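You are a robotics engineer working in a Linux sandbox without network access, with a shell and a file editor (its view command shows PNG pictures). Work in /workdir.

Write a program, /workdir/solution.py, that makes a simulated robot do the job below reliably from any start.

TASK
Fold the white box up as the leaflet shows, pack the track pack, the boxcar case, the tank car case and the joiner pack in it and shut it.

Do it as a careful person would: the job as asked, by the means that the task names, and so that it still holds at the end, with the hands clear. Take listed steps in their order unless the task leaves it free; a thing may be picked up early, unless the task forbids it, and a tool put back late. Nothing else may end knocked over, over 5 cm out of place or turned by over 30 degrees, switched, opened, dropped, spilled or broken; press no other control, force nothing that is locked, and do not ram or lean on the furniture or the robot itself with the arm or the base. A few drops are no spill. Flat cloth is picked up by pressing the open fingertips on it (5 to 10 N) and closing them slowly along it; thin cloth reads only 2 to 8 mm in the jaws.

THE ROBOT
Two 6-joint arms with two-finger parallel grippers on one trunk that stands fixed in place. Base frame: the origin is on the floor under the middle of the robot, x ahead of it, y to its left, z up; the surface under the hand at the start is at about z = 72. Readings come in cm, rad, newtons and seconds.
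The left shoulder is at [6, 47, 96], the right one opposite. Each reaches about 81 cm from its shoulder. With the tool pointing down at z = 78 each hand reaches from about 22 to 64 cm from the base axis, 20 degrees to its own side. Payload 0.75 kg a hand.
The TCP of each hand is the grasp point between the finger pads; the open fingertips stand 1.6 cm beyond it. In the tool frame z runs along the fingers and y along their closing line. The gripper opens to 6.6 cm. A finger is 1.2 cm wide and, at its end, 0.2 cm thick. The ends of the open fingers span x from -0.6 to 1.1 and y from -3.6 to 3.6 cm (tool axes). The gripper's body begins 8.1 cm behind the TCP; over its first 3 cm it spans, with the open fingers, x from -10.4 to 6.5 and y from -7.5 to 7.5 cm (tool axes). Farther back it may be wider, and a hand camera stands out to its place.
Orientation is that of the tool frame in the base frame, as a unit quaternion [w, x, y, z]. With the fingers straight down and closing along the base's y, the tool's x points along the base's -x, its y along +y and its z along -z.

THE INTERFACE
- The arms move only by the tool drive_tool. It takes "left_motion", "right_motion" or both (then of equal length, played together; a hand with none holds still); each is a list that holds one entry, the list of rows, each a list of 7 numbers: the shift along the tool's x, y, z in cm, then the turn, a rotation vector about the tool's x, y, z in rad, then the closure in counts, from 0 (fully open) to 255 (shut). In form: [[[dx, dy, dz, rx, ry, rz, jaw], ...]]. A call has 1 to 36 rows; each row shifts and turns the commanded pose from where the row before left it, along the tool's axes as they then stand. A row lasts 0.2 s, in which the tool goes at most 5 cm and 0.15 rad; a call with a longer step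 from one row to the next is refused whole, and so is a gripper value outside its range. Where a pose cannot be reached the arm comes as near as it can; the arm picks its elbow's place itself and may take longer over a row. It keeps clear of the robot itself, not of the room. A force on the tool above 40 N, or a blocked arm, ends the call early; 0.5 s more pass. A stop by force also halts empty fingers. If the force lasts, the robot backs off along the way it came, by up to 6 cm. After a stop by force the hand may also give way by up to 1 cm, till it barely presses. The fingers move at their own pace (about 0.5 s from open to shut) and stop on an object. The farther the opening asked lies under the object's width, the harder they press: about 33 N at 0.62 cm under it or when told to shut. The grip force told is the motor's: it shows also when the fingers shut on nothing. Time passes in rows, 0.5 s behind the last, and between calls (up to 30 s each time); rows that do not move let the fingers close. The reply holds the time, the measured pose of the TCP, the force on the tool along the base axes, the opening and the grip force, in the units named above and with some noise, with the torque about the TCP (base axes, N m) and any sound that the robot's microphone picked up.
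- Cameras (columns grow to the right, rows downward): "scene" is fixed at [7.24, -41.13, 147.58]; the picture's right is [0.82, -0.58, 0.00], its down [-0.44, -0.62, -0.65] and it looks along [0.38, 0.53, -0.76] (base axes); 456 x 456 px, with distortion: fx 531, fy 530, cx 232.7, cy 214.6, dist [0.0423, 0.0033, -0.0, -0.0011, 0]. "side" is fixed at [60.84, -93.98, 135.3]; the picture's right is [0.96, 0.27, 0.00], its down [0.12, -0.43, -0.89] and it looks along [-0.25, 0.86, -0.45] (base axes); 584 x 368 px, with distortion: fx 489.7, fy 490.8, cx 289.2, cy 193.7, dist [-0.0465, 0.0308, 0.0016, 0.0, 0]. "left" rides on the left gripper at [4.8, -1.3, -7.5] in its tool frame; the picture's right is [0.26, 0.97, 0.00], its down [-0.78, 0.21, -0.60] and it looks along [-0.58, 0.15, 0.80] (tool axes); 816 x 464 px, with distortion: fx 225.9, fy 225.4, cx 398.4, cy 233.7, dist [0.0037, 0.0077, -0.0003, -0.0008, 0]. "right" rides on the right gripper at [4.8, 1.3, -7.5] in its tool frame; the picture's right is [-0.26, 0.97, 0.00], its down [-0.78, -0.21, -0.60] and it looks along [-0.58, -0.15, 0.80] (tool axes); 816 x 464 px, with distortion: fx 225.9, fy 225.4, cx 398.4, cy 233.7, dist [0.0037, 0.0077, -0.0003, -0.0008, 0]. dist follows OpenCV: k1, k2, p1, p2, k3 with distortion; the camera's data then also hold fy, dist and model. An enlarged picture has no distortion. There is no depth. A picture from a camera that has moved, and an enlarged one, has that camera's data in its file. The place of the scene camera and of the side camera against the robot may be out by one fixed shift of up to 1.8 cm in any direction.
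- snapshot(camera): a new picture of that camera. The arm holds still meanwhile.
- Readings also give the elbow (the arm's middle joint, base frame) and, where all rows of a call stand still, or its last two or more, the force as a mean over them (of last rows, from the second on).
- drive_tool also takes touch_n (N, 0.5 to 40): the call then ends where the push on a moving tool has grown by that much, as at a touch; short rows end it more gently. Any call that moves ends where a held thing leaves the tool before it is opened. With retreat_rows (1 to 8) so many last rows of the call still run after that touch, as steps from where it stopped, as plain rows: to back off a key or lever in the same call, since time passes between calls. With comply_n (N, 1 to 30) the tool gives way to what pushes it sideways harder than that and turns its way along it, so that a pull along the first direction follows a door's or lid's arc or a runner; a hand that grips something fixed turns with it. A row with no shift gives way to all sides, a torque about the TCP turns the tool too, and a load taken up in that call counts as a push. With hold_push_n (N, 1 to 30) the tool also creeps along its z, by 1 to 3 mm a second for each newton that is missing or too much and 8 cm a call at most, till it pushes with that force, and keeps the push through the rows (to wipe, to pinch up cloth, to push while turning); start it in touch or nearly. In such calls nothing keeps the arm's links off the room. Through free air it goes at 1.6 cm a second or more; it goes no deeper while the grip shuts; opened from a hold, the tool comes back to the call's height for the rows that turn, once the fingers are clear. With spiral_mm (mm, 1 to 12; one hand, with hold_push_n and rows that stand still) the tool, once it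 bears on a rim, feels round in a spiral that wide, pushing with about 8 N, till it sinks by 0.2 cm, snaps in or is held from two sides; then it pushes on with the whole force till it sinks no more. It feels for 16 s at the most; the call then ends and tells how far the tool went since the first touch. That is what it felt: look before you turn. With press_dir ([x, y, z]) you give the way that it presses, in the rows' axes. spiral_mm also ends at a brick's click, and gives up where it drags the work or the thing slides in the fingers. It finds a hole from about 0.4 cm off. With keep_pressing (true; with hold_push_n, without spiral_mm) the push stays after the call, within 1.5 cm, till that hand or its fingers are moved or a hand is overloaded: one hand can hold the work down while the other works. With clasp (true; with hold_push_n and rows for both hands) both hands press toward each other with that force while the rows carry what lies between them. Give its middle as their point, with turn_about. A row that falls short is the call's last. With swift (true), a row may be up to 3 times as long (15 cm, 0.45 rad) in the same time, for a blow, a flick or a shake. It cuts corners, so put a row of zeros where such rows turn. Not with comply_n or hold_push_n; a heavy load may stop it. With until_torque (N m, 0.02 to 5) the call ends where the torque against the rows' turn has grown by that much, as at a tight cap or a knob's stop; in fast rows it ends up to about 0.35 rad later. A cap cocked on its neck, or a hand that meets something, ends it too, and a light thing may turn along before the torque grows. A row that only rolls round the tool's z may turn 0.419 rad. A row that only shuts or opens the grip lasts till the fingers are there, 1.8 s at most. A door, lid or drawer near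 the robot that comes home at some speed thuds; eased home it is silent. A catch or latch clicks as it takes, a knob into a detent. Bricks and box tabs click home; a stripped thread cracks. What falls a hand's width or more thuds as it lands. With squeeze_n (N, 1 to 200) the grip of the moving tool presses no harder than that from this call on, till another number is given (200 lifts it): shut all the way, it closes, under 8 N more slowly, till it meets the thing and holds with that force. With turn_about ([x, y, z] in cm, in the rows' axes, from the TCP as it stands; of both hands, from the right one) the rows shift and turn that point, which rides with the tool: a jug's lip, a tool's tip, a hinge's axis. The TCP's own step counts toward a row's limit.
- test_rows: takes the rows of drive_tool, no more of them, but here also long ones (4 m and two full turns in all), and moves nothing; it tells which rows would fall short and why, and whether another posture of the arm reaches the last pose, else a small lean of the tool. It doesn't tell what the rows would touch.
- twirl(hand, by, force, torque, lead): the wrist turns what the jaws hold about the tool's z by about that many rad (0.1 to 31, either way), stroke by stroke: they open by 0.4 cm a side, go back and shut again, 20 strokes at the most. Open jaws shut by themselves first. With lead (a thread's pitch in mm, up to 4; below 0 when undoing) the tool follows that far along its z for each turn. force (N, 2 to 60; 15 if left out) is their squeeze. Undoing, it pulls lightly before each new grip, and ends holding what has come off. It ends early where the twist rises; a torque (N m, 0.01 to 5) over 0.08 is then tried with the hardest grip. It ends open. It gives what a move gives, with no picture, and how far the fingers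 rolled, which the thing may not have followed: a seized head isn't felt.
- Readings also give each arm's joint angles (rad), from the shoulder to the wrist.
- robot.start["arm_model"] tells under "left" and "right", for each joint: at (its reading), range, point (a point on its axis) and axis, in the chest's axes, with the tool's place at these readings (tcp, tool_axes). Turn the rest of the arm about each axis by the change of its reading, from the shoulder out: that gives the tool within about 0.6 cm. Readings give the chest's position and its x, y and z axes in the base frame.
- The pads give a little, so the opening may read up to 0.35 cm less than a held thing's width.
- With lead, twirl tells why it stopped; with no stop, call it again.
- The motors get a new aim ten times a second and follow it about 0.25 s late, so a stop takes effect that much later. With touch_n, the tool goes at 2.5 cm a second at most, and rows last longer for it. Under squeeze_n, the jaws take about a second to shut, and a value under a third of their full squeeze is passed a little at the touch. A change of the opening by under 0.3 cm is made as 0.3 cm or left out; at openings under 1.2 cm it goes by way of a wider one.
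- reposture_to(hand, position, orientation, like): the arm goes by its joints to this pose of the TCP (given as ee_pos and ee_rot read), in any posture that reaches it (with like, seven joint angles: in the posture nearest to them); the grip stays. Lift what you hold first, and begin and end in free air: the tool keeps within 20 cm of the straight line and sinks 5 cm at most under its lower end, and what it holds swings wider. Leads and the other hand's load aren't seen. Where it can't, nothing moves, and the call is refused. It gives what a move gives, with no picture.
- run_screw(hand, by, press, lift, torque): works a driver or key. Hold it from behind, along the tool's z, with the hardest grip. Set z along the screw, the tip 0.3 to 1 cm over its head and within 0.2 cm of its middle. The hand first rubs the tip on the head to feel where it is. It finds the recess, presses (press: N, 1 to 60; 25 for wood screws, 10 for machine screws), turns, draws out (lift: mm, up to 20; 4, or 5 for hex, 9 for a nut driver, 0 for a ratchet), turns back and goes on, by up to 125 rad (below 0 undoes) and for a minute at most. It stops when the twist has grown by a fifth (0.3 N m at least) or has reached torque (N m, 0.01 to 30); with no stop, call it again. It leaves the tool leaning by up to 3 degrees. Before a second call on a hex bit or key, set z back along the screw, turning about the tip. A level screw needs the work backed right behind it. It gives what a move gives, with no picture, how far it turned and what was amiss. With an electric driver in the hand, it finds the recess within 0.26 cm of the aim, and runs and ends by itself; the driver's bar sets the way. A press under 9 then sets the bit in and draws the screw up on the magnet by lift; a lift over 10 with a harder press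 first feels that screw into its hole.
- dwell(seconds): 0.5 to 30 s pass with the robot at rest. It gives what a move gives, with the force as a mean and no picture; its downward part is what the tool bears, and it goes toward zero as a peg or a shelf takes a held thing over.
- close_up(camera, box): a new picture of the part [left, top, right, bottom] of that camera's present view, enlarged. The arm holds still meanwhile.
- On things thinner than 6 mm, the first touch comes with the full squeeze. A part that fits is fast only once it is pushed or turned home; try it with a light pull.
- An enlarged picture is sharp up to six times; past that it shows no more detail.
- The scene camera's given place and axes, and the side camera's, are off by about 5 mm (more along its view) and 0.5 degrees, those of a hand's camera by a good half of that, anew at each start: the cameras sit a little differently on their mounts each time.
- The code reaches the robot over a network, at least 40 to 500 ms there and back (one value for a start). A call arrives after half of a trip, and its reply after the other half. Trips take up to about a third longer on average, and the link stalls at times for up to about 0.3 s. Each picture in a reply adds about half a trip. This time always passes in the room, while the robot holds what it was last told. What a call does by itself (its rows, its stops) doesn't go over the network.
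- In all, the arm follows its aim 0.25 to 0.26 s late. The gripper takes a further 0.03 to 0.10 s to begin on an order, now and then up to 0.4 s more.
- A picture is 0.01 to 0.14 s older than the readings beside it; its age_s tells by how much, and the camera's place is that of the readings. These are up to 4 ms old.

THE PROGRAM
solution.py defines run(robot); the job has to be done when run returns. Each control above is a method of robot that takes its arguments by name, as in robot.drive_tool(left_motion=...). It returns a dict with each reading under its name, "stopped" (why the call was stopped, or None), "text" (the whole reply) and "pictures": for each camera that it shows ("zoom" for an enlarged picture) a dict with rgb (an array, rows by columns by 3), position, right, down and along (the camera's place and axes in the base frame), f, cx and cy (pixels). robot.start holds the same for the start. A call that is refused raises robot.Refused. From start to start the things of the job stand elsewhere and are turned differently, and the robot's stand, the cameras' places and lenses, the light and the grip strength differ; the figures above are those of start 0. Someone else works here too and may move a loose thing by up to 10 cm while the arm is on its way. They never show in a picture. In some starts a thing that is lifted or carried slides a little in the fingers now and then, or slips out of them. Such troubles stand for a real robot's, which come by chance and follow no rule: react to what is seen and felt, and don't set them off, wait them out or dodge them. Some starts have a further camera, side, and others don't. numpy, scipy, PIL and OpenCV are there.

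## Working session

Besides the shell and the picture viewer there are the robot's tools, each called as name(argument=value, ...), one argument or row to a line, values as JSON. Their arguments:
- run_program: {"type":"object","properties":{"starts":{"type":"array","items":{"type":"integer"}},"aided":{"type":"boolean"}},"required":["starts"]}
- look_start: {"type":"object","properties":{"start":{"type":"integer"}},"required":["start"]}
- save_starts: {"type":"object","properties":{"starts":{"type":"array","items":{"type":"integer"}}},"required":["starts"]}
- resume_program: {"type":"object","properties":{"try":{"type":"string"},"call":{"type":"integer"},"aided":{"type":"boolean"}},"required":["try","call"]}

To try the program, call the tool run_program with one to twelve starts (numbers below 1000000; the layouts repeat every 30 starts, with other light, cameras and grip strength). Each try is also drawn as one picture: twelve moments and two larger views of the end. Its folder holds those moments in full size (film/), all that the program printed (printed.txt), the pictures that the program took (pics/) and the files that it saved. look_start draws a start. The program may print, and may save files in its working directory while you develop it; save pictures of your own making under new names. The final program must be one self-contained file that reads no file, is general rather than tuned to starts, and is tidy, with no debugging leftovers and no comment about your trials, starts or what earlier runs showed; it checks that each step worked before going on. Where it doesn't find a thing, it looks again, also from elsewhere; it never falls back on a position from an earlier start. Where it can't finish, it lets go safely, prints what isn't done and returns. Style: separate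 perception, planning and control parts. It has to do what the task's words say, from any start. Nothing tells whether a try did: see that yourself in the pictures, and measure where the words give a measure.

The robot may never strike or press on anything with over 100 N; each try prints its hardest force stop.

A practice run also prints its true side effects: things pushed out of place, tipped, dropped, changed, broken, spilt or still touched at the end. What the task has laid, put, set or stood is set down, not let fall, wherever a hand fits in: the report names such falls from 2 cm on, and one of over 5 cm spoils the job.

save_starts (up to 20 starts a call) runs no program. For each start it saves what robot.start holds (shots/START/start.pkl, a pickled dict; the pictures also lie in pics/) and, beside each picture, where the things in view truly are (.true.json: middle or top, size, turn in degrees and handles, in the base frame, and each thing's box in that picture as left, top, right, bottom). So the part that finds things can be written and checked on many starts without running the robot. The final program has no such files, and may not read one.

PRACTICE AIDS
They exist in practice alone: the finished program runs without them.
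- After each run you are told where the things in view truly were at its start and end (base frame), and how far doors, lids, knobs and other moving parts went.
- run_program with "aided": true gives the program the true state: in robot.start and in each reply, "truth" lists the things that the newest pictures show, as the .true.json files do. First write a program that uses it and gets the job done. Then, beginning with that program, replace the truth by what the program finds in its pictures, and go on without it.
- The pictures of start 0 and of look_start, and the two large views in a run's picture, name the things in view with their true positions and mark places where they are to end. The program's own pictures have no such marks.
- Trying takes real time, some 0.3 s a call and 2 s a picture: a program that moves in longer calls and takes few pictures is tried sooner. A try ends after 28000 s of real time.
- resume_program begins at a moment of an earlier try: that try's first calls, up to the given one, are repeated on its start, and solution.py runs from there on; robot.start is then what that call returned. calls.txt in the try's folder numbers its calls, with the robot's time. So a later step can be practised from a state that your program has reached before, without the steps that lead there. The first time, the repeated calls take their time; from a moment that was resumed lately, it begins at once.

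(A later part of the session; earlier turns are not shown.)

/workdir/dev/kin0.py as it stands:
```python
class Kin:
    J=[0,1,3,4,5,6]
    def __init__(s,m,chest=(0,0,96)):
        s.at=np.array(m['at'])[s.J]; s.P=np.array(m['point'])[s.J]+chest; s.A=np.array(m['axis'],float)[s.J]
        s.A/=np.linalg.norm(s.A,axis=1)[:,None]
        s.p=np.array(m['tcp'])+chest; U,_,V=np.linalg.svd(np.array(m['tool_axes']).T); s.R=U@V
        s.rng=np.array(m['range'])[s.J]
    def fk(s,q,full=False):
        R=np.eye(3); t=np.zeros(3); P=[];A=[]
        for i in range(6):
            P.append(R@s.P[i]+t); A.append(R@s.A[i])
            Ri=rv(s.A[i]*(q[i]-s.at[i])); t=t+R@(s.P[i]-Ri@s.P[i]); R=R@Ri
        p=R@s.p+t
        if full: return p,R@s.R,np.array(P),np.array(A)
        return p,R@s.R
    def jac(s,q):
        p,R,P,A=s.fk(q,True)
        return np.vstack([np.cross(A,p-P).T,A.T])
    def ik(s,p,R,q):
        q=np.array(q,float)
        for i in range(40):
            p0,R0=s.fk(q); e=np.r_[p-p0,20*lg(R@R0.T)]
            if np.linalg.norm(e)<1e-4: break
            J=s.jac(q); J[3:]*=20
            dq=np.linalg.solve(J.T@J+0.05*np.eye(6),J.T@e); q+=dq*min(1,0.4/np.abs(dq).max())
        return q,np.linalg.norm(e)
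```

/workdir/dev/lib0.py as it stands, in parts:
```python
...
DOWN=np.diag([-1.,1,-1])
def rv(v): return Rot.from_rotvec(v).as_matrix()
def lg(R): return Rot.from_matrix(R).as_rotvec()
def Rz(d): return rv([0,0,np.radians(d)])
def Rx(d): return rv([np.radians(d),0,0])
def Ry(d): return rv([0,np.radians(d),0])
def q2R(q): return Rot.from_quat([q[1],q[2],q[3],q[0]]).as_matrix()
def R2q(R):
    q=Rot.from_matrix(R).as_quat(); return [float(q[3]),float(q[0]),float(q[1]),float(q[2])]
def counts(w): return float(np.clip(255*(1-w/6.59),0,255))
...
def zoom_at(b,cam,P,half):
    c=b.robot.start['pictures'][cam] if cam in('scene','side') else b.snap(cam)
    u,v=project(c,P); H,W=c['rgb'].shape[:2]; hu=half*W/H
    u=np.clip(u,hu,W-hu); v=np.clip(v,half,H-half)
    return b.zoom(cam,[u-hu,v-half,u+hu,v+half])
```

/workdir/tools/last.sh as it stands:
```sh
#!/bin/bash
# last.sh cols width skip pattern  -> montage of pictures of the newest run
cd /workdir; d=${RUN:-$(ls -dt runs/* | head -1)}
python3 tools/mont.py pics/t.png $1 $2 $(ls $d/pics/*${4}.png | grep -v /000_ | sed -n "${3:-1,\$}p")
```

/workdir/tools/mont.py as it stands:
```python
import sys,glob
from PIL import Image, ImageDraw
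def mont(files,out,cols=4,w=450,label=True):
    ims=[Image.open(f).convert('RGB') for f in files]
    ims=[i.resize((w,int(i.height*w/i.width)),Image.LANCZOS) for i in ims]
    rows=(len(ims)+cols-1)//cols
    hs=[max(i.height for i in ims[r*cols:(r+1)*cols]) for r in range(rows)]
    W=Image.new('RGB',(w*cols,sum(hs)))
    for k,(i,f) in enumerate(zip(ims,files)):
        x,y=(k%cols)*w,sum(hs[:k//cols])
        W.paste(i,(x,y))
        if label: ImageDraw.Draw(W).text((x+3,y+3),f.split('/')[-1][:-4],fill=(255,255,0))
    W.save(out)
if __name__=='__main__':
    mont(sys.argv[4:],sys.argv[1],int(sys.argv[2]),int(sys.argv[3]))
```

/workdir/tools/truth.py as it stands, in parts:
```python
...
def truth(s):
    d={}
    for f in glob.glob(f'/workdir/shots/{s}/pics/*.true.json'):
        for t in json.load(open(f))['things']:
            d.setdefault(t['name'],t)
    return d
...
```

```bash
cd /workdir && cat > dev/lib2.py <<'EOF'
FRIC=np.array([3,12,10,3,3,6])*1e-3
STIFF=np.array([50,140,120,20,50,12.])
TIP=1.6
CAL={15:{'left':[0.28,0.6,-0.62,-1.04,0.68,0.5],'right':[0.53,-0.45,1.01,0.6,-3.21,-1.81]},
     10:{'left':[1.75,0.59,-0.37,-4.76,-0.21,2.12],'right':[-0.6,-0.83,1.08,2.43,-0.77,0.94]}}
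def sag(K,q):
    p,R,P,A=K.fk(q,True); g=np.array([0,0,-1.])
    up,fore,tool=(P[2]-P[1])/30,(P[4]-P[2])/30,R[:,2]
    arms=[0*up,18*up+6*fore+3*tool,11*fore+1*tool,7*tool,6*tool,0*up]
    return np.array([np.cross(d,g)@a for d,a in zip(arms,A)])*1e-3
class Stop(Exception): pass
class Arm:
    def __init__(s,bot,h,dq):
        s.b=bot; s.h=h; s.K=Kin(bot.r['arm_model'][h]); s.dq=np.radians(dq); s.w=bot.r[h+'_grip_width']; s.sync(); s.cmd=s.read()
    def read(s): return np.array(s.b.r[s.h+'_ee_pos']),q2R(s.b.r[s.h+'_ee_rot'])
    def qm(s): return s.K.ik(*s.read(),np.array(s.b.r[s.h+'_joint angles'])[Kin.J])[0]
    def tip(s):
        p,R=s.K.fk(s.qm()+s.dq); return p+TIP*R[:,2],R
    def sync(s):
        s.q=s.qm(); s.p,s.R=s.tip(); s.F=np.zeros(3); s.lead=np.zeros(6); s.bias=np.zeros(6)
    def toq(s,p,R,q):
        q,er=s.K.ik(p-TIP*R[:,2],R,q+s.dq)
        if er>0.05 or (q<s.K.rng[:,0]).any() or (q>s.K.rng[:,1]).any(): print('UNREACHABLE',s.h,p,round(er,2),q)
        return q-s.dq
    def aim(s,q,F):
        J=s.K.jac(q); R=s.K.fk(q)[1]; tau=(J[:3].T@F+J[3:].T@np.cross(TIP*R[:,2],F))/100
        return s.K.fk(q-sag(s.K,q)+s.lead+s.bias+tau/STIFF)
    def need(s,g,step,ang):
        return max(np.linalg.norm(g.get('p',s.p)-s.p)/step,np.linalg.norm(lg(s.R.T@g.get('R',s.R)))/ang,np.linalg.norm(g.get('F',s.F)-s.F)/6)
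    def rows(s,g,n):
        p0,R0,w0,F0=s.p,s.R,s.w,s.F; p=np.array(g.get('p',p0),float); R=g.get('R',R0); w=g.get('w',w0); F=np.array(g.get('F',F0),float); d=lg(R0.T@R); out=[]
        for i in range(1,n+1):
            t=i/n; q=s.toq(p0+(p-p0)*t,R0@rv(d*t),s.q); s.lead=np.clip(s.lead+3*(q-s.q),-FRIC,FRIC); s.q=q
            c=s.aim(q,F0+(F-F0)*t); pc,Rc=s.cmd; s.cmd=c
            out.append([*map(float,Rc.T@(c[0]-pc)),*map(float,lg(Rc.T@c[1])),counts(w0+(w-w0)*t)])
        s.p,s.R,s.w,s.F=p,R,w,F
        return out
class Bot3:
    def __init__(s,robot,cal):
        s.robot=robot; s.r=robot.start; s.log=[]; s.truth={}; s.note(robot.start)
        s.L=Arm(s,'left',cal['left']); s.R=Arm(s,'right',cal['right']); s.A={'left':s.L,'right':s.R}
    def note(s,r):
        for t in r.get('truth') or []: s.truth[t['name'].replace('white box ','')]=t
    def call(s,name,**k):
        r=getattr(s.robot,name)(**k)
        if 't' in r: s.r=r
        s.note(r)
        s.log.append(dict(name=name,args=k,reply={a:b for a,b in r.items() if a!='pictures'},pics={c:{a:b for a,b in p.items() if a!='rgb'} for c,p in r.get('pictures',{}).items()}))
        return r
    def save(s): pickle.dump(s.log,open('log.pkl','wb'))
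    def snap(s,c): return s.call('snapshot',camera=c)['pictures'][c]
    def zoom(s,c,box): return s.call('close_up',camera=c,box=[int(x) for x in box])['pictures']['zoom']
    def jump(s,h,p,R):
        a=s.A[h]; p=np.array(p,float); q=a.toq(p,R,a.q); a.F=np.zeros(3); a.lead*=0; a.bias*=0; a.cmd=a.aim(q,a.F)
        s.call('reposture_to',hand=h,position=[float(x) for x in a.cmd[0]],orientation=R2q(a.cmd[1])); a.q=a.qm(); a.p,a.R=p,R
    def go(s,segs,step=3,ang=0.1,**k):
        """segs: list of {hand: dict(p,R,w,F)}"""
        hands=[h for h in s.A if any(h in g for g in segs)]; rows={h:[] for h in hands}
        for g in segs:
            n=max(g.get('n',1),int(np.ceil(max(s.A[h].need(g.get(h,{}),g.get('step',step),g.get('ang',ang)) for h in hands)-1e-6)))
            for h in hands: rows[h]+=s.A[h].rows(g.get(h,{}),n)
        for i in range(0,len(rows[hands[0]]),36):
            r=s.call('drive_tool',**{h+'_motion':[rows[h][i:i+36]] for h in hands},**k)
            for l in r['text'].split('\n'):
                if 'sound' in l or 'heard' in l: print('  SOUND',l)
            if r['stopped']:
                print('STOP',r['stopped'])
                for a in s.A.values(): a.sync(); a.cmd=a.read()
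                return False
        return True
    def to(s,h,p=None,R=None,w=None,F=None,**k):
        return s.go([{h:{n:v for n,v in dict(p=p,R=R,w=w,F=F).items() if v is not None}}],**k)
    def by(s,h,d,**k): return s.to(h,s.A[h].p+d,**k)
    def off(s,h):
        a=s.A[h]; p,R=a.tip(); return p-a.p,np.degrees(lg(R@a.R.T))
    def settle(s,h,n=2,tol=0.1):
        a=s.A[h]
        for i in range(n):
            if np.linalg.norm(s.off(h)[0])<tol: break
            a.bias+=0.8*(a.q-a.qm()); s.to(h)
    def st(s,h,tag='',B=None):
        p=s.A[h].tip()[0]; d,a=s.off(h)
        if B is not None: p=B[1].T@(p-B[0]); d=B[1].T@d
        print(tag,h[0],'tip',p,'off',d,np.round(a,1),'F',s.r[h+'_force'],'w',s.r[h+'_grip_width'],s.r[h+'_finger_force'],'#%d'%len(s.log))
    def box(s):
        t=s.truth['white box']; return np.array([*t['centre'][:2],72.0]),Rz(t['yaw'])
    def look(s,tag,P=None,half=60,cam='scene'):
        if P is None: s.call('snapshot',camera=cam)
        else: zoom_at(s,cam,P,half)
        T={t['name'].replace('white box ',''):t for t in s.log[-1]['reply'].get('truth',[])}
        w=T.get('white box',{})
        print('  LOOK',tag,w.get('centre'),w.get('yaw'),w.get('tilt'),{k:t['now'] for k,t in T.items() if abs(t.get('now',0))>0.5})
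EOF
cat > dev/mk.sh <<'EOF'
#!/bin/bash
cd /workdir/dev; cat lib0.py kin0.py box0.py fit0.py lib2.py "$@" > ../solution.py
EOF
cat > dev/e11.py <<'EOF'
def run(robot):
    b=Bot3(robot,CAL[15])
    try:
        B=b.box(); W=lambda u,v,z: B[0]+B[1]@[u,v,z]; Rb=B[1]
        RL=Rb@Rz(-90)@DOWN
        b.jump('left',W(0,20,8),RL); b.jump('right',W(0,-20,8),Rb@Rx(10)@DOWN)
        b.to('left',W(0,20,1.5)); b.settle('left'); b.to('left',W(0,20,0.16),F=[0,0,-10],step=0.5); b.st('left','press',B)
        b.by('left',Rb@[0,5,0],step=1); b.st('left','slid',B)
        for th,sq,sp in ((6,3,1.5),(6,6,1.5),(6,3,0.3),(15,3,1.5),(6,12,3)):
            b.look('before'); B=b.box(); Rb=B[1]
            R=Rb@Rx(th)@DOWN; k=-3.3*R[:,1]
            F=lambda u,v,z: W(u,v,z)-k
            b.to('right',F(0,-20.0,1.5),R,6.59); b.settle('right')
            b.to('right',F(0,-20.0,0),F=[0,0,-5],step=0.5); b.st('right','down %s'%[th,sq,sp],B)
            b.by('left',Rb@[0,-1.8,0],step=0.6); b.st('left','push',B); b.zoom('right',[290,150,410,218])
            b.R.w=0; b.to('right',squeeze_n=sq); b.st('right','sq',B)
            b.by('right',[0,0,2],F=[0,0,0],step=sp); b.st('right','up',B); b.look('up',W(0,-18,1),35)
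            b.R.w=6.59; b.to('right'); b.by('left',Rb@[0,1.8,0],step=1)
    finally: b.save()
EOF
dev/mk.sh e11.py
```

```text
(no output)
```

run_program(
  starts=[15],
  aided=true,
)

```text
start 15: the program ran to its end; ended at 85 s after 65 calls; force stops 0; side effects: swap box lid is still touched; picture: runs/017_start15/film.png
truly, at the start (base frame, cm): white box middle [36.1, 13.2, 72.1], turned 12.0 degrees; track pack middle [42.5, -18.4, 73.5], turned -91.0 degrees; white box inside top [36.1, 13.4, 72.2], turned 12.0 degrees; boxcar case middle [28.5, -17.6, 73.6], turned -90.0 degrees; tank car case middle [35.5, -18.0, 73.6], turned -97.0 degrees; joiner pack middle [49.4, -18.8, 73.6], turned -99.0 degrees; packing board middle [39.0, -18.2, 72.3], turned -93.0 degrees; white box front wall middle [38.4, 2.4, 72.1], turned to -0.0 degrees (shut 90.0, open 0.0); white box left side middle [24.6, 10.9, 72.1], turned to -0.0 degrees (shut 90.0, open 0.0); white box wall top middle [38.9, -0.4, 72.1], turned to -0.0 degrees (shut 90.0, open 0.0); white box left front ear middle [26.9, 0.0, 72.1], turned to -0.0 degrees (shut 90.0, open 0.0); white box back wall middle [33.8, 24.1, 72.1], turned to -0.0 degrees (shut 90.0, open 0.0); white box right side middle [47.6, 15.6, 72.1], turned to -0.0 degrees (shut 90.0, open 0.0); white box inner wall middle [39.5, -3.1, 72.1], turned to 0.0 degrees (shut 90.0, open 0.0); white box left back ear middle [22.4, 21.6, 72.1], turned to 0.0 degrees (shut 90.0, open 0.0); white box right front ear middle [49.8, 4.7, 72.1], turned to -0.0 degrees (shut 90.0, open 0.0)
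truly, at the end (base frame, cm): white box middle [37.0, 16.5, 72.1], turned 13.0 degrees; track pack middle [42.5, -18.4, 73.5], turned -91.0 degrees; white box inside top [36.9, 16.7, 72.2], turned 13.0 degrees; boxcar case middle [28.5, -17.6, 73.6], turned -90.0 degrees; tank car case middle [35.5, -18.0, 73.6], turned -97.0 degrees; joiner pack middle [49.4, -18.8, 73.6], turned -99.0 degrees; white box lid middle [32.0, 37.7, 72.1], turned to 0.0 degrees (shut 90.0, open 0.0); white box inner wall middle [40.8, 0.3, 72.1], turned to 0.2 degrees (shut 90.0, open 0.0); white box wall top middle [40.1, 3.0, 72.1], turned to 0.1 degrees (shut 90.0, open 0.0); white box front wall middle [39.5, 5.7, 72.1], turned to -0.0 degrees (shut 90.0, open 0.0); white box left lid wing middle [21.4, 35.6, 72.1], turned to 0.3 degrees (shut 90.0, open 0.0); white box lid flap middle [29.7, 47.8, 72.1], turned to 0.2 degrees (shut 90.0, open 0.0); white box back wall middle [34.4, 27.3, 72.1], turned to -0.0 degrees (shut 90.0, open 0.0); white box right lid wing middle [42.5, 40.6, 72.1], turned to 0.7 degrees (shut 90.0, open 0.0); white box left front ear middle [28.1, 3.0, 72.1], turned to 0.0 degrees (shut 90.0, open 0.0); white box right front ear middle [50.9, 8.3, 72.1], turned to 0.0 degrees (shut 90.0, open 0.0)
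truly, parts that move: white box front wall turns from 90 (shut) to 0 (open) degrees: -0 at the start, -0 to 1.1 on the way, -0 at the end; white box left side turns from 90 (shut) to 0 (open) degrees: -0 at the start, -0 to -0 on the way, -0 at the end; white box wall top turns from 90 (shut) to 0 (open) degrees: -0 at the start, -0 to 6.7 on the way, 0.1 at the end; white box left front ear turns from 90 (shut) to 0 (open) degrees: -0 at the start, -0 to 0.1 on the way, 0 at the end; white box back wall turns from 90 (shut) to 0 (open) degrees: -0 at the start, -0.2 to -0 on the way, -0 at the end; white box right side turns from 90 (shut) to 0 (open) degrees: -0 at the start, -0 to -0 on the way, -0 at the end; white box inner wall turns from 90 (shut) to 0 (open) degrees: 0 at the start, 0 to 6.8 on the way, 0.2 at the end; white box left back ear turns from 90 (shut) to 0 (open) degrees: 0 at the start, 0 to 0.1 on the way, 0.1 at the end
 [-0.2  -0.11  0.07] [-0.6  0.3 -0. ] F [-8.7, -10.7, 16.7] w 6.36 2.6 #15
up r tip [ -0.21 -16.85   1.95] off [-0.21 -0.13 -0.39] [-0.7  0.5 -0.1] F [4.8, 4.7, -4.0] w 4.72 0.1 #16
  LOOK up [36.4, 16.1, 72.1] 12.0 0 {}
  LOOK before [36.2, 16.7, 72.1] 12.0 0 {}
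down [6, 6, 1.5] r tip [ -0.09 -16.96   0.46] off [-0.09 -0.24  0.11] [-0.5  0.3 -0.2] F [-1.0, 1.0, 15.6] w 6.6 0.1 #22
push l tip [-0.42 20.64  0.03] off [ 0.41  0.85 -0.13] [0.4 0.6 2.2] F [-8.6, 10.9, 23.2] w 6.58 0.1 #23
sq r tip [ -0.   -17.57   0.33] off [-0.   -0.86 -0.01] [-1.4  1.  -0.7] F [-12.3, -16.3, 18.9] w 5.26 3.9 #25
up r tip [  0.07 -17.28   1.75] off [ 0.07 -0.57 -0.6 ] [-0.8  0.7 -0.6] F [3.9, 4.8, -4.3] w 3.78 0.1 #26
  LOOK up [36.6, 16.1, 72.1] 12.0 0 {'right lid wing': 0.7}
  LOOK before [36.3, 16.5, 72.1] 12.0 0 {'right lid wing': 0.7}
down [6, 3, 0.3] r tip [ -0.05 -17.18   0.45] off [-0.05 -0.46  0.1 ] [-0.7  0.3 -0.3] F [-1.5, -3.6, 11.3] w 6.6 1.2 #34
push l tip [-0.61 20.87  0.03] off [ 0.27  0.85 -0.13] [0.2 0.7 2. ] F [-7.0, 9.2, 17.9] w 6.58 0.1 #35
sq r tip [  0.01 -17.4    0.39] off [ 0.01 -0.69  0.05] [-0.9  0.4 -0.5] F [-4.2, -7.0, 12.9] w 6.02 2.3 #37
up r tip [  0.05 -17.23   2.54] off [ 0.05 -0.51  0.2 ] [-0.6  0.2 -0.6] F [2.0, 2.4, -4.7] w 2.27 0.1 #38
  LOOK up [36.7, 16.0, 72.1] 12.0 0 {'right lid wing': 0.7}
  LOOK before [36.4, 16.5, 72.1] 12.0 0 {'right lid wing': 0.7}
down [15, 3, 1.5] r tip [ -0.34 -16.95   1.01] off [-0.34 -0.14  0.15] [-0.4  0.3  0.4] F [-7.8, -8.1, 17.1] w 6.6 0.1 #46
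push l tip [-0.65 20.93  0.01] off [ 0.33  0.89 -0.15] [0.5 0.7 2.2] F [-9.0, 9.5, 22.6] w 6.56 0.1 #47
sq r tip [ -0.25 -17.55   0.79] off [-0.25 -0.73 -0.07] [-1.1  0.9  0. ] F [-9.6, -13.1, 20.1] w 5.3 2.4 #49
up r tip [  0.   -17.24   2.7 ] off [ 0.   -0.43 -0.16] [-0.1  0.3 -0.3] F [7.2, 7.6, -5.2] w 3.62 0.0 #50
  LOOK up [36.9, 16.0, 72.1] 13.0 0 {'right lid wing': 0.7}
  LOOK before [36.7, 16.5, 72.1] 13.0 0 {'right lid wing': 0.7}
down [6, 12, 3] r tip [  0.14 -16.59   0.52] off [0.14 0.12 0.18] [ 0.2 -0.3  0.1] F [-7.8, -10.2, 14.6] w 6.6 0.0 #58
push l tip [-0.57 20.96  0.02] off [ 0.32  0.84 -0.14] [0.4 0.6 2.1] F [-8.4, 9.6, 22.0] w 6.56 0.1 #59
sq r tip [  0.37 -18.26   0.22] off [ 0.37 -1.54 -0.12] [-1.8  0.4 -0.6] F [-1.2, -7.8, 20.6] w 2.62 7.1 #61
up r tip [  0.42 -18.58   1.38] off [ 0.42 -1.87 -0.96] [-1.9  0.2 -0.9] F [10.5, 5.7, -4.8] w 1.8 3.5 #62
  LOOK up [37.2, 16.0, 72.1] 13.0 0 {'inner wall': 6.8, 'wall top': 6.7, 'right lid wing': 0.7}
```

```bash
cd /workdir && head -15 $(ls -dt runs/* | head -1)/printed.txt; tools/last.sh 4 400 '1,8' 'zoom*'
```

```text
press l tip [-0.41 20.37  0.03] off [-0.41  0.37 -0.13] [0.4 0.9 0.3] F [-10.3, 3.0, 25.3] w 6.5 0.0 #6
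slid l tip [ 0.09 24.66  0.04] off [ 0.09 -0.34 -0.12] [-0.   0.1 -0.3] F [4.8, -3.8, 2.3] w 6.6 0.1 #7
  LOOK before [36.0, 16.5, 72.1] 12.0 0 {}
down [6, 3, 1.5] r tip [ -0.23 -16.71   0.45] off [-0.23  0.01  0.11] [-0.4  0.2 -0.2] F [-5.0, -6.3, 15.6] w 6.6 0.0 #12
push l tip [-0.24 20.78 -0.  ] off [ 0.34  0.83 -0.16] [0.3 0.4 2.2] F [-7.7, 10.5, 21.2] w 6.58 0.0 #13
sq r tip [ -0.2  -16.83   0.42] off [-0.2  -0.11  0.07] [-0.6  0.3 -0. ] F [-8.7, -10.7, 16.7] w 6.36 2.6 #15
up r tip [ -0.21 -16.85   1.95] off [-0.21 -0.13 -0.39] [-0.7  0.5 -0.1] F [4.8, 4.7, -4.0] w 4.72 0.1 #16
  LOOK up [36.4, 16.1, 72.1] 12.0 0 {}
  LOOK before [36.2, 16.7, 72.1] 12.0 0 {}
down [6, 6, 1.5] r tip [ -0.09 -16.96   0.46] off [-0.09 -0.24  0.11] [-0.5  0.3 -0.2] F [-1.0, 1.0, 15.6] w 6.6 0.1 #22
push l tip [-0.42 20.64  0.03] off [ 0.41  0.85 -0.13] [0.4 0.6 2.2] F [-8.6, 10.9, 23.2] w 6.58 0.1 #23
sq r tip [ -0.   -17.57   0.33] off [-0.   -0.86 -0.01] [-1.4  1.  -0.7] F [-12.3, -16.3, 18.9] w 5.26 3.9 #25
up r tip [  0.07 -17.28   1.75] off [ 0.07 -0.57 -0.6 ] [-0.8  0.7 -0.6] F [3.9, 4.8, -4.3] w 3.78 0.1 #26
  LOOK up [36.6, 16.1, 72.1] 12.0 0 {'right lid wing': 0.7}
  LOOK before [36.3, 16.5, 72.1] 12.0 0 {'right lid wing': 0.7}
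```

View /workdir/pics/t.png

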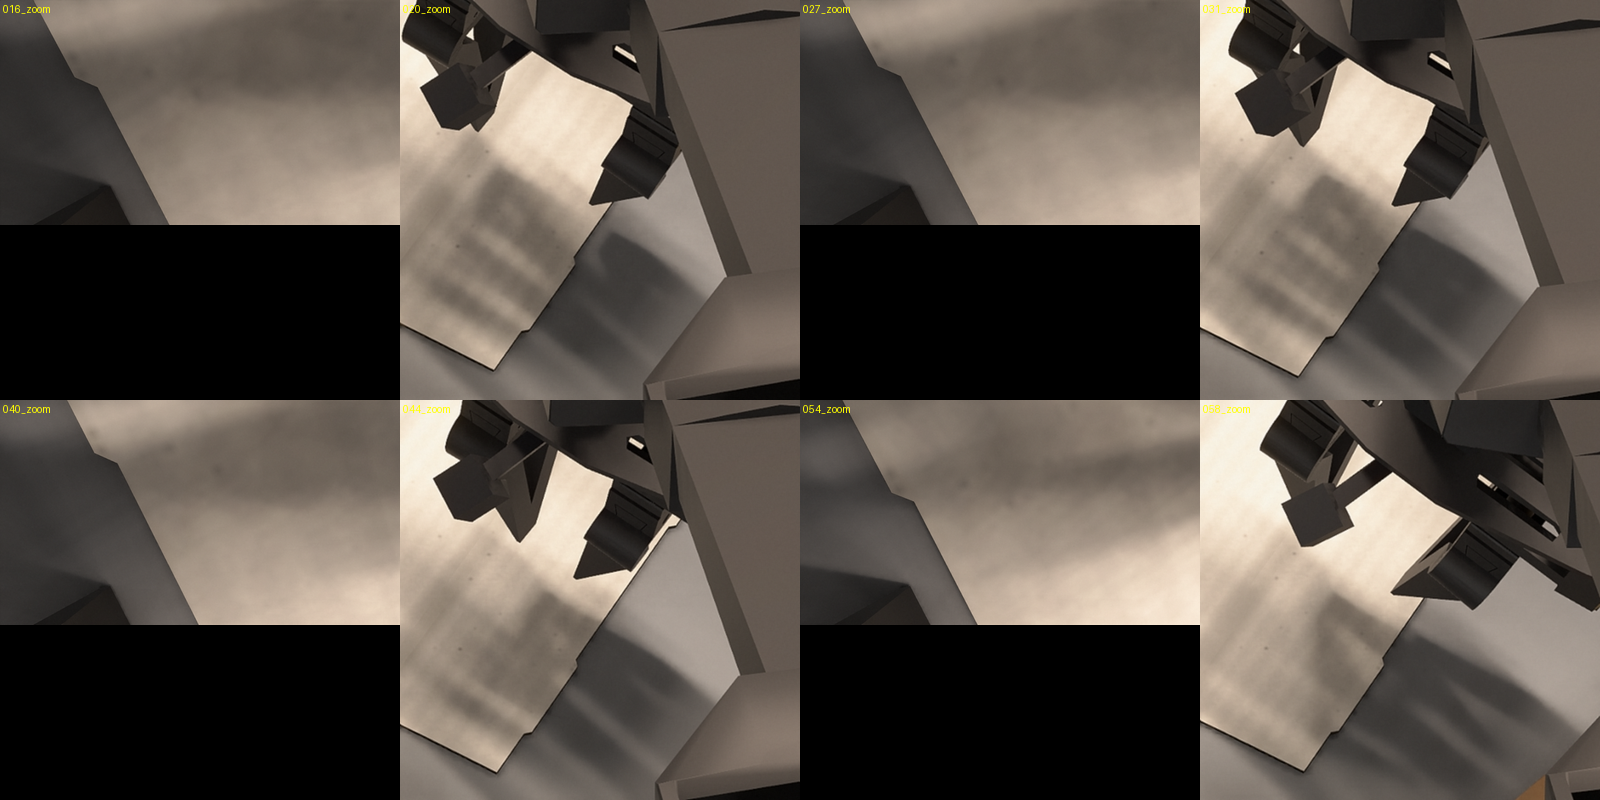

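```bash
cd /workdir
cat > dev/e12.py <<'EOF'
def run(robot):
    b=Bot3(robot,CAL[15])
    try:
        B=b.box(); W=lambda u,v,z: B[0]+B[1]@[u,v,z]; Rb=B[1]
        b.jump('right',[30,-35,100],DOWN)
        b.jump('left',W(11,2,8),Rb@Rz(-90)@DOWN)
        for th,sq,N,top in ((2,15,6,15),(2,15,6,30),(2,20,8,45)):
            b.look('before'); B=b.box(); Rb=B[1]
            R=Rb@Ry(th)@Rz(-90)@DOWN
            b.to('left',W(11.5,2,1.5),R,6.59); b.settle('left'); b.st('left','above',B)
            b.to('left',W(11.5,2,0.08),F=[0,0,-N],step=0.5); b.st('left','down',B)
            b.zoom('left',[280,110,540,260])
            b.L.w=0; b.to('left',squeeze_n=sq); b.st('left','squeezed',B)
            b.zoom('left',[280,110,540,260]); b.look('sq',W(12,2,2),35)
            w=b.r['left_grip_width']; p=b.L.p; piv=p-R@[0,1,0]*np.sign((R@[0,1,0])@Rb[:,0])*w/2
            for a in (top/2,top):
                Q=Rb@Ry(-a)@Rb.T
                b.to('left',piv+Q@(p-piv),Q@R,ang=0.08); b.st('left','roll',B); b.look('roll',W(12,2,2),35)
            b.zoom('left',[280,110,540,260])
            b.L.w=6.59; b.to('left'); b.look('open',W(12,2,2),35); b.by('left',Rb@[-2,0,5],F=[0,0,0]); b.look('free',W(12,2,2),35)
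    finally: b.save()
EOF
dev/mk.sh e12.py
```

```text
(no output)
```

run_program(
  starts=[15],
  aided=true,
)

```text
start 15: the program ran to its end; ended at 52 s after 56 calls; force stops 0; side effects: none; picture: runs/018_start15/film.png
truly, at the start (base frame, cm): white box middle [36.1, 13.2, 72.1], turned 12.0 degrees; track pack middle [42.5, -18.4, 73.5], turned -91.0 degrees; white box inside top [36.1, 13.4, 72.2], turned 12.0 degrees; boxcar case middle [28.5, -17.6, 73.6], turned -90.0 degrees; tank car case middle [35.5, -18.0, 73.6], turned -97.0 degrees; joiner pack middle [49.4, -18.8, 73.6], turned -99.0 degrees; packing board middle [39.0, -18.2, 72.3], turned -93.0 degrees; white box front wall middle [38.4, 2.4, 72.1], turned to -0.0 degrees (shut 90.0, open 0.0); white box left side middle [24.6, 10.9, 72.1], turned to -0.0 degrees (shut 90.0, open 0.0); white box wall top middle [38.9, -0.4, 72.1], turned to -0.0 degrees (shut 90.0, open 0.0); white box left front ear middle [26.9, 0.0, 72.1], turned to -0.0 degrees (shut 90.0, open 0.0); white box back wall middle [33.8, 24.1, 72.1], turned to -0.0 degrees (shut 90.0, open 0.0); white box right side middle [47.6, 15.6, 72.1], turned to -0.0 degrees (shut 90.0, open 0.0); white box inner wall middle [39.5, -3.1, 72.1], turned to 0.0 degrees (shut 90.0, open 0.0); white box left back ear middle [22.4, 21.6, 72.1], turned to 0.0 degrees (shut 90.0, open 0.0); white box right front ear middle [49.8, 4.7, 72.1], turned to -0.0 degrees (shut 90.0, open 0.0)
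truly, at the end (base frame, cm): white box middle [29.6, 13.1, 72.1], turned 15.0 degrees; track pack middle [42.5, -18.4, 73.5], turned -91.0 degrees; white box inside top [29.6, 13.2, 72.2], turned 15.0 degrees; boxcar case middle [28.5, -17.6, 73.6], turned -90.0 degrees; tank car case middle [35.5, -18.0, 73.6], turned -97.0 degrees; joiner pack middle [49.4, -18.8, 73.6], turned -99.0 degrees; white box right side middle [40.9, 16.1, 72.1], turned to 0.1 degrees (shut 90.0, open 0.0); white box right back ear middle [38.0, 26.8, 72.2], turned to 1.0 degrees (shut 90.0, open 0.0); white box right front ear middle [43.8, 5.4, 72.1], turned to 0.3 degrees (shut 90.0, open 0.0); white box back wall middle [26.7, 23.8, 72.1], turned to -0.0 degrees (shut 90.0, open 0.0); white box front wall middle [32.5, 2.4, 72.1], turned to 0.0 degrees (shut 90.0, open 0.0); white box wall top middle [33.2, -0.3, 72.1], turned to 0.0 degrees (shut 90.0, open 0.0); white box inner wall middle [33.9, -3.0, 72.1], turned to 0.0 degrees (shut 90.0, open 0.0); white box right lid wing middle [34.3, 37.3, 72.1], turned to 0.0 degrees (shut 90.0, open 0.0); white box left side middle [18.3, 10.1, 72.1], turned to 0.0 degrees (shut 90.0, open 0.0); white box lid middle [24.0, 34.1, 72.1], turned to 0.0 degrees (shut 90.0, open 0.0)
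truly, parts that move: white box front wall turns from 90 (shut) to 0 (open) degrees: -0 at the start, -0 to 0.3 on the way, 0 at the end; white box left side turns from 90 (shut) to 0 (open) degrees: -0 at the start, -0 to -0 on the way, 0 at the end; white box wall top turns from 90 (shut) to 0 (open) degrees: -0 at the start, -0 to -0 on the way, 0 at the end; white box left front ear turns from 90 (shut) to 0 (open) degrees: -0 at the start, -0 to -0 on the way, -0 at the end; white box back wall turns from 90 (shut) to 0 (open) degrees: -0 at the start, -0 to 0.2 on the way, -0 at the end; white box right side turns from 90 (shut) to 0 (open) degrees: -0 at the start, -0 to 1.7 on the way, 0.1 at the end; white box inner wall turns from 90 (shut) to 0 (open) degrees: 0 at the start, 0 to 0 on the way, 0 at the end; white box left back ear turns from 90 (shut) to 0 (open) degrees: 0 at the start, 0 to 0 on the way, 0 at the end
 -0.05 -0.02] [-0.1 -0.  -0.2] F [-9.5, 5.5, 2.2] w 6.6 0.0 #6
down l tip [11.49  2.26 -0.08] off [-0.01  0.26 -0.16] [0.7 0.7 0.6] F [-6.9, 4.9, 14.0] w 6.53 0.1 #7
squeezed l tip [12.37  2.34 -0.08] off [ 0.87  0.34 -0.16] [ 0.2 -0.1  0.9] F [2.2, 0.9, 11.0] w 3.62 13.7 #9
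  LOOK sq [36.2, 13.1, 72.1] 13.0 0 {'right side': 0.8}
roll l tip [11.43  2.57 -0.01] off [-0.06  0.57 -0.32] [0.6 0.5 1.2] F [3.7, -2.4, 3.9] w 0.0 10.8 #12
  LOOK roll [36.7, 13.1, 72.1] 14.0 0 {}
roll l tip [11.44  2.51  0.02] off [-0.01  0.51 -0.53] [0.5 0.7 1.2] F [5.3, -4.7, 4.6] w 0.0 11.3 #14
  LOOK roll [36.7, 13.1, 72.1] 14.0 0 {}
  LOOK open [34.4, 12.7, 72.1] 13.0 0 {}
  LOOK free [33.8, 12.8, 72.1] 13.0 0 {}
  LOOK before [33.8, 12.8, 72.1] 13.0 0 {}
above l tip [11.55  2.07  1.08] off [ 0.05  0.07 -0.42] [0.1 0.1 0.2] F [6.6, -4.4, -2.5] w 6.56 0.1 #24
down l tip [11.5   2.15 -0.11] off [ 0.    0.15 -0.19] [-0.  -0.1 -0.3] F [-3.0, 0.2, 14.7] w 6.49 0.1 #25
squeezed l tip [12.18  2.26 -0.07] off [ 0.68  0.26 -0.15] [-0.6 -0.5  0.2] F [4.1, -1.2, 10.7] w 3.85 15.1 #27
  LOOK sq [33.8, 12.8, 72.1] 14.0 0 {'right side': 1.0}
roll l tip [11.11  2.65  0.22] off [-0.34  0.65 -0.36] [0.1 0.6 0.2] F [5.1, -3.3, 3.1] w 1.4 0.0 #30
  LOOK roll [33.4, 12.9, 72.1] 15.0 0 {'right back ear': 0.7}
roll l tip [10.69  2.89  0.1 ] off [-0.58  0.89 -0.96] [0.3 1.9 0.4] F [6.1, -5.3, -1.0] w 0.0 21.6 #32
  LOOK roll [33.7, 13.2, 72.1] 15.0 0 {'right back ear': 0.7}
  LOOK open [32.1, 12.9, 72.1] 14.0 0 {'right back ear': 0.8}
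  LOOK free [31.3, 12.8, 72.1] 14.0 0 {'right back ear': 0.8}
  LOOK before [31.3, 12.8, 72.1] 14.0 0 {'right back ear': 0.8}
above l tip [11.53  1.82  1.44] off [ 0.03 -0.18 -0.06] [-0.2 -0.2 -0.2] F [-2.7, 1.4, 1.7] w 6.59 0.0 #42
down l tip [11.52  2.08 -0.1 ] off [ 0.02  0.08 -0.18] [ 0.2  0.  -0.3] F [-4.4, 2.1, 17.0] w 6.53 0.0 #43
squeezed l tip [12.12  2.14 -0.06] off [ 0.62  0.14 -0.14] [-0.2 -0.5  0.3] F [3.6, -1.7, 16.7] w 4.07 18.3 #45
  LOOK sq [31.3, 12.8, 72.1] 14.0 0 {'right side': 1.7, 'right back ear': 0.7}
roll l tip [10.87  2.76  0.08] off [-0.5   0.76 -0.78] [0.2 1.1 0.6] F [5.4, -3.6, 2.7] w 0.0 0.1 #48
  LOOK roll [31.5, 13.1, 72.1] 16.0 0 {'right back ear': 0.9}
roll l tip [10.45  3.06  0.16] off [-0.51  1.06 -1.38] [0.1 2.2 0.9] F [2.3, -1.4, 4.5] w 0.0 0.1 #50
  LOOK roll [31.1, 13.4, 72.1] 16.0 0 {'right back ear': 0.9}
  LOOK open [30.7, 13.3, 72.1] 16.0 0 {'right back ear': 1.0}
  LOOK free [29.6, 13.1, 72.1] 15.0 0 {'right back ear': 1.0}
```

```bash
cd /workdir && head -15 $(ls -dt runs/* | head -1)/printed.txt; tools/last.sh 4 400 '1,8' 'zoom*'
```

```text
  LOOK before [36.1, 13.2, 72.1] 12.0 0 {}
above l tip [11.72  1.95  1.48] off [ 0.22 -0.05 -0.02] [-0.1 -0.  -0.2] F [-9.5, 5.5, 2.2] w 6.6 0.0 #6
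down l tip [11.49  2.26 -0.08] off [-0.01  0.26 -0.16] [0.7 0.7 0.6] F [-6.9, 4.9, 14.0] w 6.53 0.1 #7
squeezed l tip [12.37  2.34 -0.08] off [ 0.87  0.34 -0.16] [ 0.2 -0.1  0.9] F [2.2, 0.9, 11.0] w 3.62 13.7 #9
  LOOK sq [36.2, 13.1, 72.1] 13.0 0 {'right side': 0.8}
roll l tip [11.43  2.57 -0.01] off [-0.06  0.57 -0.32] [0.6 0.5 1.2] F [3.7, -2.4, 3.9] w 0.0 10.8 #12
  LOOK roll [36.7, 13.1, 72.1] 14.0 0 {}
roll l tip [11.44  2.51  0.02] off [-0.01  0.51 -0.53] [0.5 0.7 1.2] F [5.3, -4.7, 4.6] w 0.0 11.3 #14
  LOOK roll [36.7, 13.1, 72.1] 14.0 0 {}
  LOOK open [34.4, 12.7, 72.1] 13.0 0 {}
  LOOK free [33.8, 12.8, 72.1] 13.0 0 {}
  LOOK before [33.8, 12.8, 72.1] 13.0 0 {}
above l tip [11.55  2.07  1.08] off [ 0.05  0.07 -0.42] [0.1 0.1 0.2] F [6.6, -4.4, -2.5] w 6.56 0.1 #24
down l tip [11.5   2.15 -0.11] off [ 0.    0.15 -0.19] [-0.  -0.1 -0.3] F [-3.0, 0.2, 14.7] w 6.49 0.1 #25
squeezed l tip [12.18  2.26 -0.07] off [ 0.68  0.26 -0.15] [-0.6 -0.5  0.2] F [4.1, -1.2, 10.7] w 3.85 15.1 #27
```

View /workdir/pics/t.png

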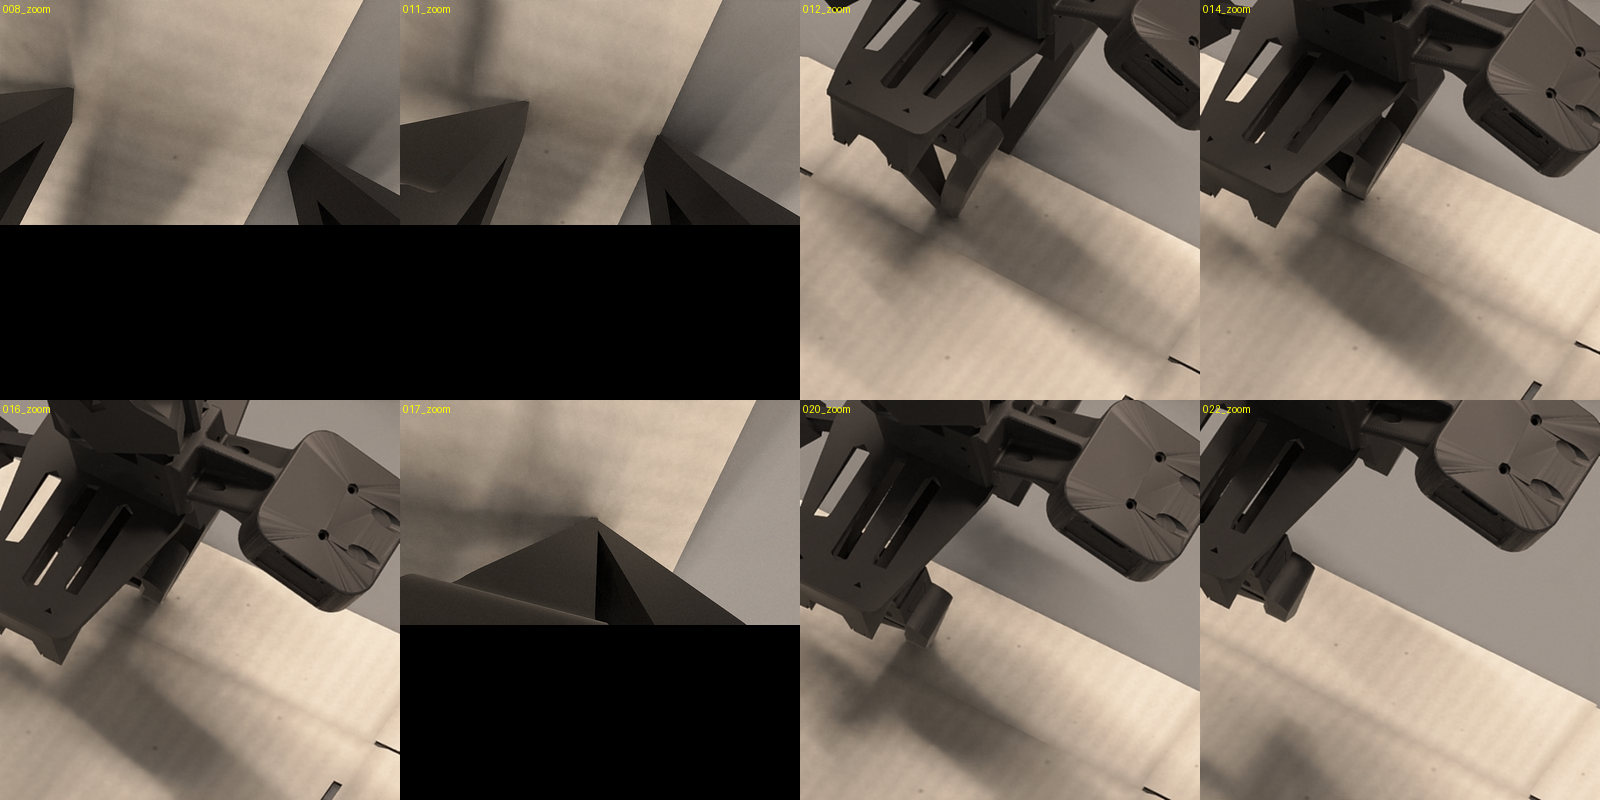

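```bash
cd /workdir && cat > dev/e12.py <<'EOF'
def run(robot):
    b=Bot3(robot,CAL[15])
    try:
        B=b.box(); W=lambda u,v,z: B[0]+B[1]@[u,v,z]; Rb=B[1]
        b.jump('right',[30,-35,100],DOWN)
        b.jump('left',W(11,2,8),Rb@Rz(-90)@DOWN)
        for th,sq,N,top in ((0.7,12,10,12),(0.7,20,14,12),(0,20,14,12),(0,30,18,12),(-0.7,20,14,12)):
            b.look('before'); B=b.box(); Rb=B[1]
            R=Rb@Ry(th)@Rz(-90)@DOWN
            b.to('left',W(11.35,2,1.5),R,6.59); b.settle('left')
            b.to('left',W(11.35,2,0.0),F=[0,0,-N],step=0.5); b.st('left','down %s'%[th,sq,N],B)
            b.L.w=5.2; b.to('left',squeeze_n=sq); b.st('left','squeezed',B)
            b.zoom('left',[280,110,540,260])
            w=b.r['left_grip_width']; p=b.L.p; piv=p-R@[0,1,0]*np.sign((R@[0,1,0])@Rb[:,0])*w/2
            for a in (top,):
                Q=Rb@Ry(-a)@Rb.T
                b.to('left',piv+Q@(p-piv),Q@R,ang=0.11); b.st('left','roll',B); b.look('roll',W(12,2,2),35)
            b.zoom('left',[280,110,540,260])
            b.by('left',Rb@[0,0,3],F=[0,0,0],w=6.59)
    finally: b.save()
EOF
dev/mk.sh e12.py
```

```text
(no output)
```

run_program(
  starts=[15],
  aided=true,
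)

```text
start 15: the program ran to its end; ended at 60 s after 57 calls; force stops 1, the hardest at 42 N; side effects: none; picture: runs/019_start15/film.png
truly, at the start (base frame, cm): white box middle [36.1, 13.2, 72.1], turned 12.0 degrees; track pack middle [42.5, -18.4, 73.5], turned -91.0 degrees; white box inside top [36.1, 13.4, 72.2], turned 12.0 degrees; boxcar case middle [28.5, -17.6, 73.6], turned -90.0 degrees; tank car case middle [35.5, -18.0, 73.6], turned -97.0 degrees; joiner pack middle [49.4, -18.8, 73.6], turned -99.0 degrees; packing board middle [39.0, -18.2, 72.3], turned -93.0 degrees; white box front wall middle [38.4, 2.4, 72.1], turned to -0.0 degrees (shut 90.0, open 0.0); white box left side middle [24.6, 10.9, 72.1], turned to -0.0 degrees (shut 90.0, open 0.0); white box wall top middle [38.9, -0.4, 72.1], turned to -0.0 degrees (shut 90.0, open 0.0); white box left front ear middle [26.9, 0.0, 72.1], turned to -0.0 degrees (shut 90.0, open 0.0); white box back wall middle [33.8, 24.1, 72.1], turned to -0.0 degrees (shut 90.0, open 0.0); white box right side middle [47.6, 15.6, 72.1], turned to -0.0 degrees (shut 90.0, open 0.0); white box inner wall middle [39.5, -3.1, 72.1], turned to 0.0 degrees (shut 90.0, open 0.0); white box left back ear middle [22.4, 21.6, 72.1], turned to 0.0 degrees (shut 90.0, open 0.0); white box right front ear middle [49.8, 4.7, 72.1], turned to -0.0 degrees (shut 90.0, open 0.0)
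truly, at the end (base frame, cm): white box middle [32.8, 14.2, 72.1], turned 13.0 degrees; track pack middle [42.5, -18.4, 73.5], turned -91.0 degrees; white box inside top [32.7, 14.3, 72.2], turned 13.0 degrees; boxcar case middle [28.5, -17.6, 73.6], turned -90.0 degrees; tank car case middle [35.5, -18.0, 73.6], turned -97.0 degrees; joiner pack middle [49.4, -18.8, 73.6], turned -99.0 degrees; white box right side middle [44.1, 16.8, 72.2], turned to 1.8 degrees (shut 90.0, open 0.0); white box right back ear middle [41.6, 27.5, 72.2], turned to 0.3 degrees (shut 90.0, open 0.0); white box right front ear middle [46.7, 6.0, 72.2], turned to 0.7 degrees (shut 90.0, open 0.0); white box back wall middle [30.2, 24.9, 72.1], turned to 0.0 degrees (shut 90.0, open 0.0); white box front wall middle [35.3, 3.4, 72.1], turned to 0.0 degrees (shut 90.0, open 0.0); white box right lid wing middle [38.2, 38.2, 72.1], turned to 0.1 degrees (shut 90.0, open 0.0); white box wall top middle [35.9, 0.6, 72.1], turned to 0.0 degrees (shut 90.0, open 0.0); white box inner wall middle [36.6, -2.1, 72.1], turned to -0.0 degrees (shut 90.0, open 0.0); white box lid middle [27.8, 35.4, 72.1], turned to -0.0 degrees (shut 90.0, open 0.0); white box left side middle [21.3, 11.5, 72.1], turned to 0.3 degrees (shut 90.0, open 0.0)
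truly, parts that move: white box front wall turns from 90 (shut) to 0 (open) degrees: -0 at the start, -0 to 0.3 on the way, 0 at the end; white box left side turns from 90 (shut) to 0 (open) degrees: -0 at the start, -0 to 0.3 on the way, 0.3 at the end; white box wall top turns from 90 (shut) to 0 (open) degrees: -0 at the start, -0 to -0 on the way, 0 at the end; white box left front ear turns from 90 (shut) to 0 (open) degrees: -0 at the start, -0 to -0 on the way, -0 at the end; white box back wall turns from 90 (shut) to 0 (open) degrees: -0 at the start, -0 to 0.2 on the way, 0 at the end; white box right side turns from 90 (shut) to 0 (open) degrees: -0 at the start, -0 to 16 on the way, 1.8 at the end; white box inner wall turns from 90 (shut) to 0 (open) degrees: 0 at the start, 0 to 0 on the way, -0 at the end; white box left back ear turns from 90 (shut) to 0 (open) degrees: 0 at the start, 0 to 0 on the way, 0 at the end
OOK before [36.1, 13.2, 72.1] 12.0 0 {}
down [0.7, 12, 10] l tip [11.07  2.33 -0.15] off [-0.28  0.33 -0.15] [ 0.3  1.  -0.1] F [-11.7, 6.1, 25.6] w 6.59 0.0 #7
squeezed l tip [11.24  2.33 -0.16] off [-0.11  0.33 -0.16] [0.3 1.  0.1] F [-6.1, 2.0, 26.4] w 6.22 9.4 #8
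roll l tip [11.15  2.3   0.57] off [-0.14  0.3  -0.08] [-0.3  0.7  0.5] F [5.6, -2.8, 15.5] w 6.16 9.6 #10
  LOOK roll [36.3, 13.2, 72.1] 12.0 0 {'right side': 14.9}
  LOOK before [35.8, 13.4, 72.1] 12.0 0 {}
down [0.7, 20, 14] l tip [11.24  2.44 -0.13] off [-0.11  0.44 -0.13] [0.5 0.5 0.2] F [-2.6, 3.2, 28.9] w 6.58 0.6 #18
squeezed l tip [11.15  2.42 -0.14] off [-0.2   0.42 -0.14] [0.4 0.8 0.2] F [-2.8, 3.3, 31.7] w 6.14 18.3 #19
roll l tip [11.18  2.35  0.56] off [-0.11  0.35 -0.08] [-0.2  0.2  0.6] F [8.7, -4.7, 19.9] w 5.7 14.4 #21
  LOOK roll [35.8, 13.4, 72.1] 12.0 0 {'right side': 14.4}
  LOOK before [34.9, 13.6, 72.1] 12.0 0 {'right side': 0.7}
down [0, 20, 14] l tip [11.01  2.38 -0.11] off [-0.34  0.38 -0.11] [ 0.6  0.8 -0.3] F [-7.1, 5.3, 32.2] w 6.6 0.0 #29
squeezed l tip [10.98  2.37 -0.12] off [-0.37  0.37 -0.12] [ 0.8  1.  -0.1] F [-8.9, 6.7, 32.1] w 6.38 18.0 #30
roll l tip [11.24  2.36  0.6 ] off [-0.04  0.36 -0.07] [0.1 0.2 0.6] F [3.1, -1.6, 17.9] w 5.5 10.6 #32
  LOOK roll [34.8, 13.6, 72.1] 13.0 0 {'right side': 14.6, 'right front ear': 1.0}
  LOOK before [33.9, 13.9, 72.1] 13.0 0 {'right side': 1.1, 'right front ear': 0.9}
down [0, 30, 18] l tip [11.14  2.29 -0.12] off [-0.21  0.29 -0.12] [ 0.3  1.1 -0.2] F [-8.1, 5.3, 36.1] w 6.53 0.8 #40
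STOP stopped in row 1 (left hand): the force on the tool passed its limit at 42 N (the readings are from after the stop); the commanded pose is now the measured one
squeezed l tip [11.3   2.29 -0.04] off [0. 0. 0.] [0. 0. 0.] F [0.1, 0.1, -1.0] w 6.01 5.1 #41
roll l tip [11.56  1.93  1.43] off [ 0.32 -0.36  0.84] [-0.7 -0.6  0.2] F [7.5, -5.8, -6.0] w 5.26 0.0 #43
  LOOK roll [33.6, 13.8, 72.1] 13.0 0 {'right side': 1.9, 'right front ear': 0.8}
  LOOK before [33.6, 13.8, 72.1] 13.0 0 {'right side': 1.9, 'right front ear': 0.8}
down [-0.7, 20, 14] l tip [11.31  2.3  -0.04] off [-0.04  0.3  -0.04] [0.7 0.7 0. ] F [2.7, -0.8, 32.6] w 6.59 1.3 #51
squeezed l tip [11.15  2.26 -0.07] off [-0.2   0.26 -0.07] [0.4 0.9 0.2] F [-1.4, 1.7, 34.7] w 6.14 17.4 #52
roll l tip [11.25  2.19  0.62] off [-0.02  0.19 -0.02] [-0.3  0.   0.5] F [6.4, -4.2, 19.0] w 5.6 9.7 #54
  LOOK roll [33.6, 13.8, 72.1] 13.0 0 {'right side': 16.0, 'right front ear': 0.8}
```

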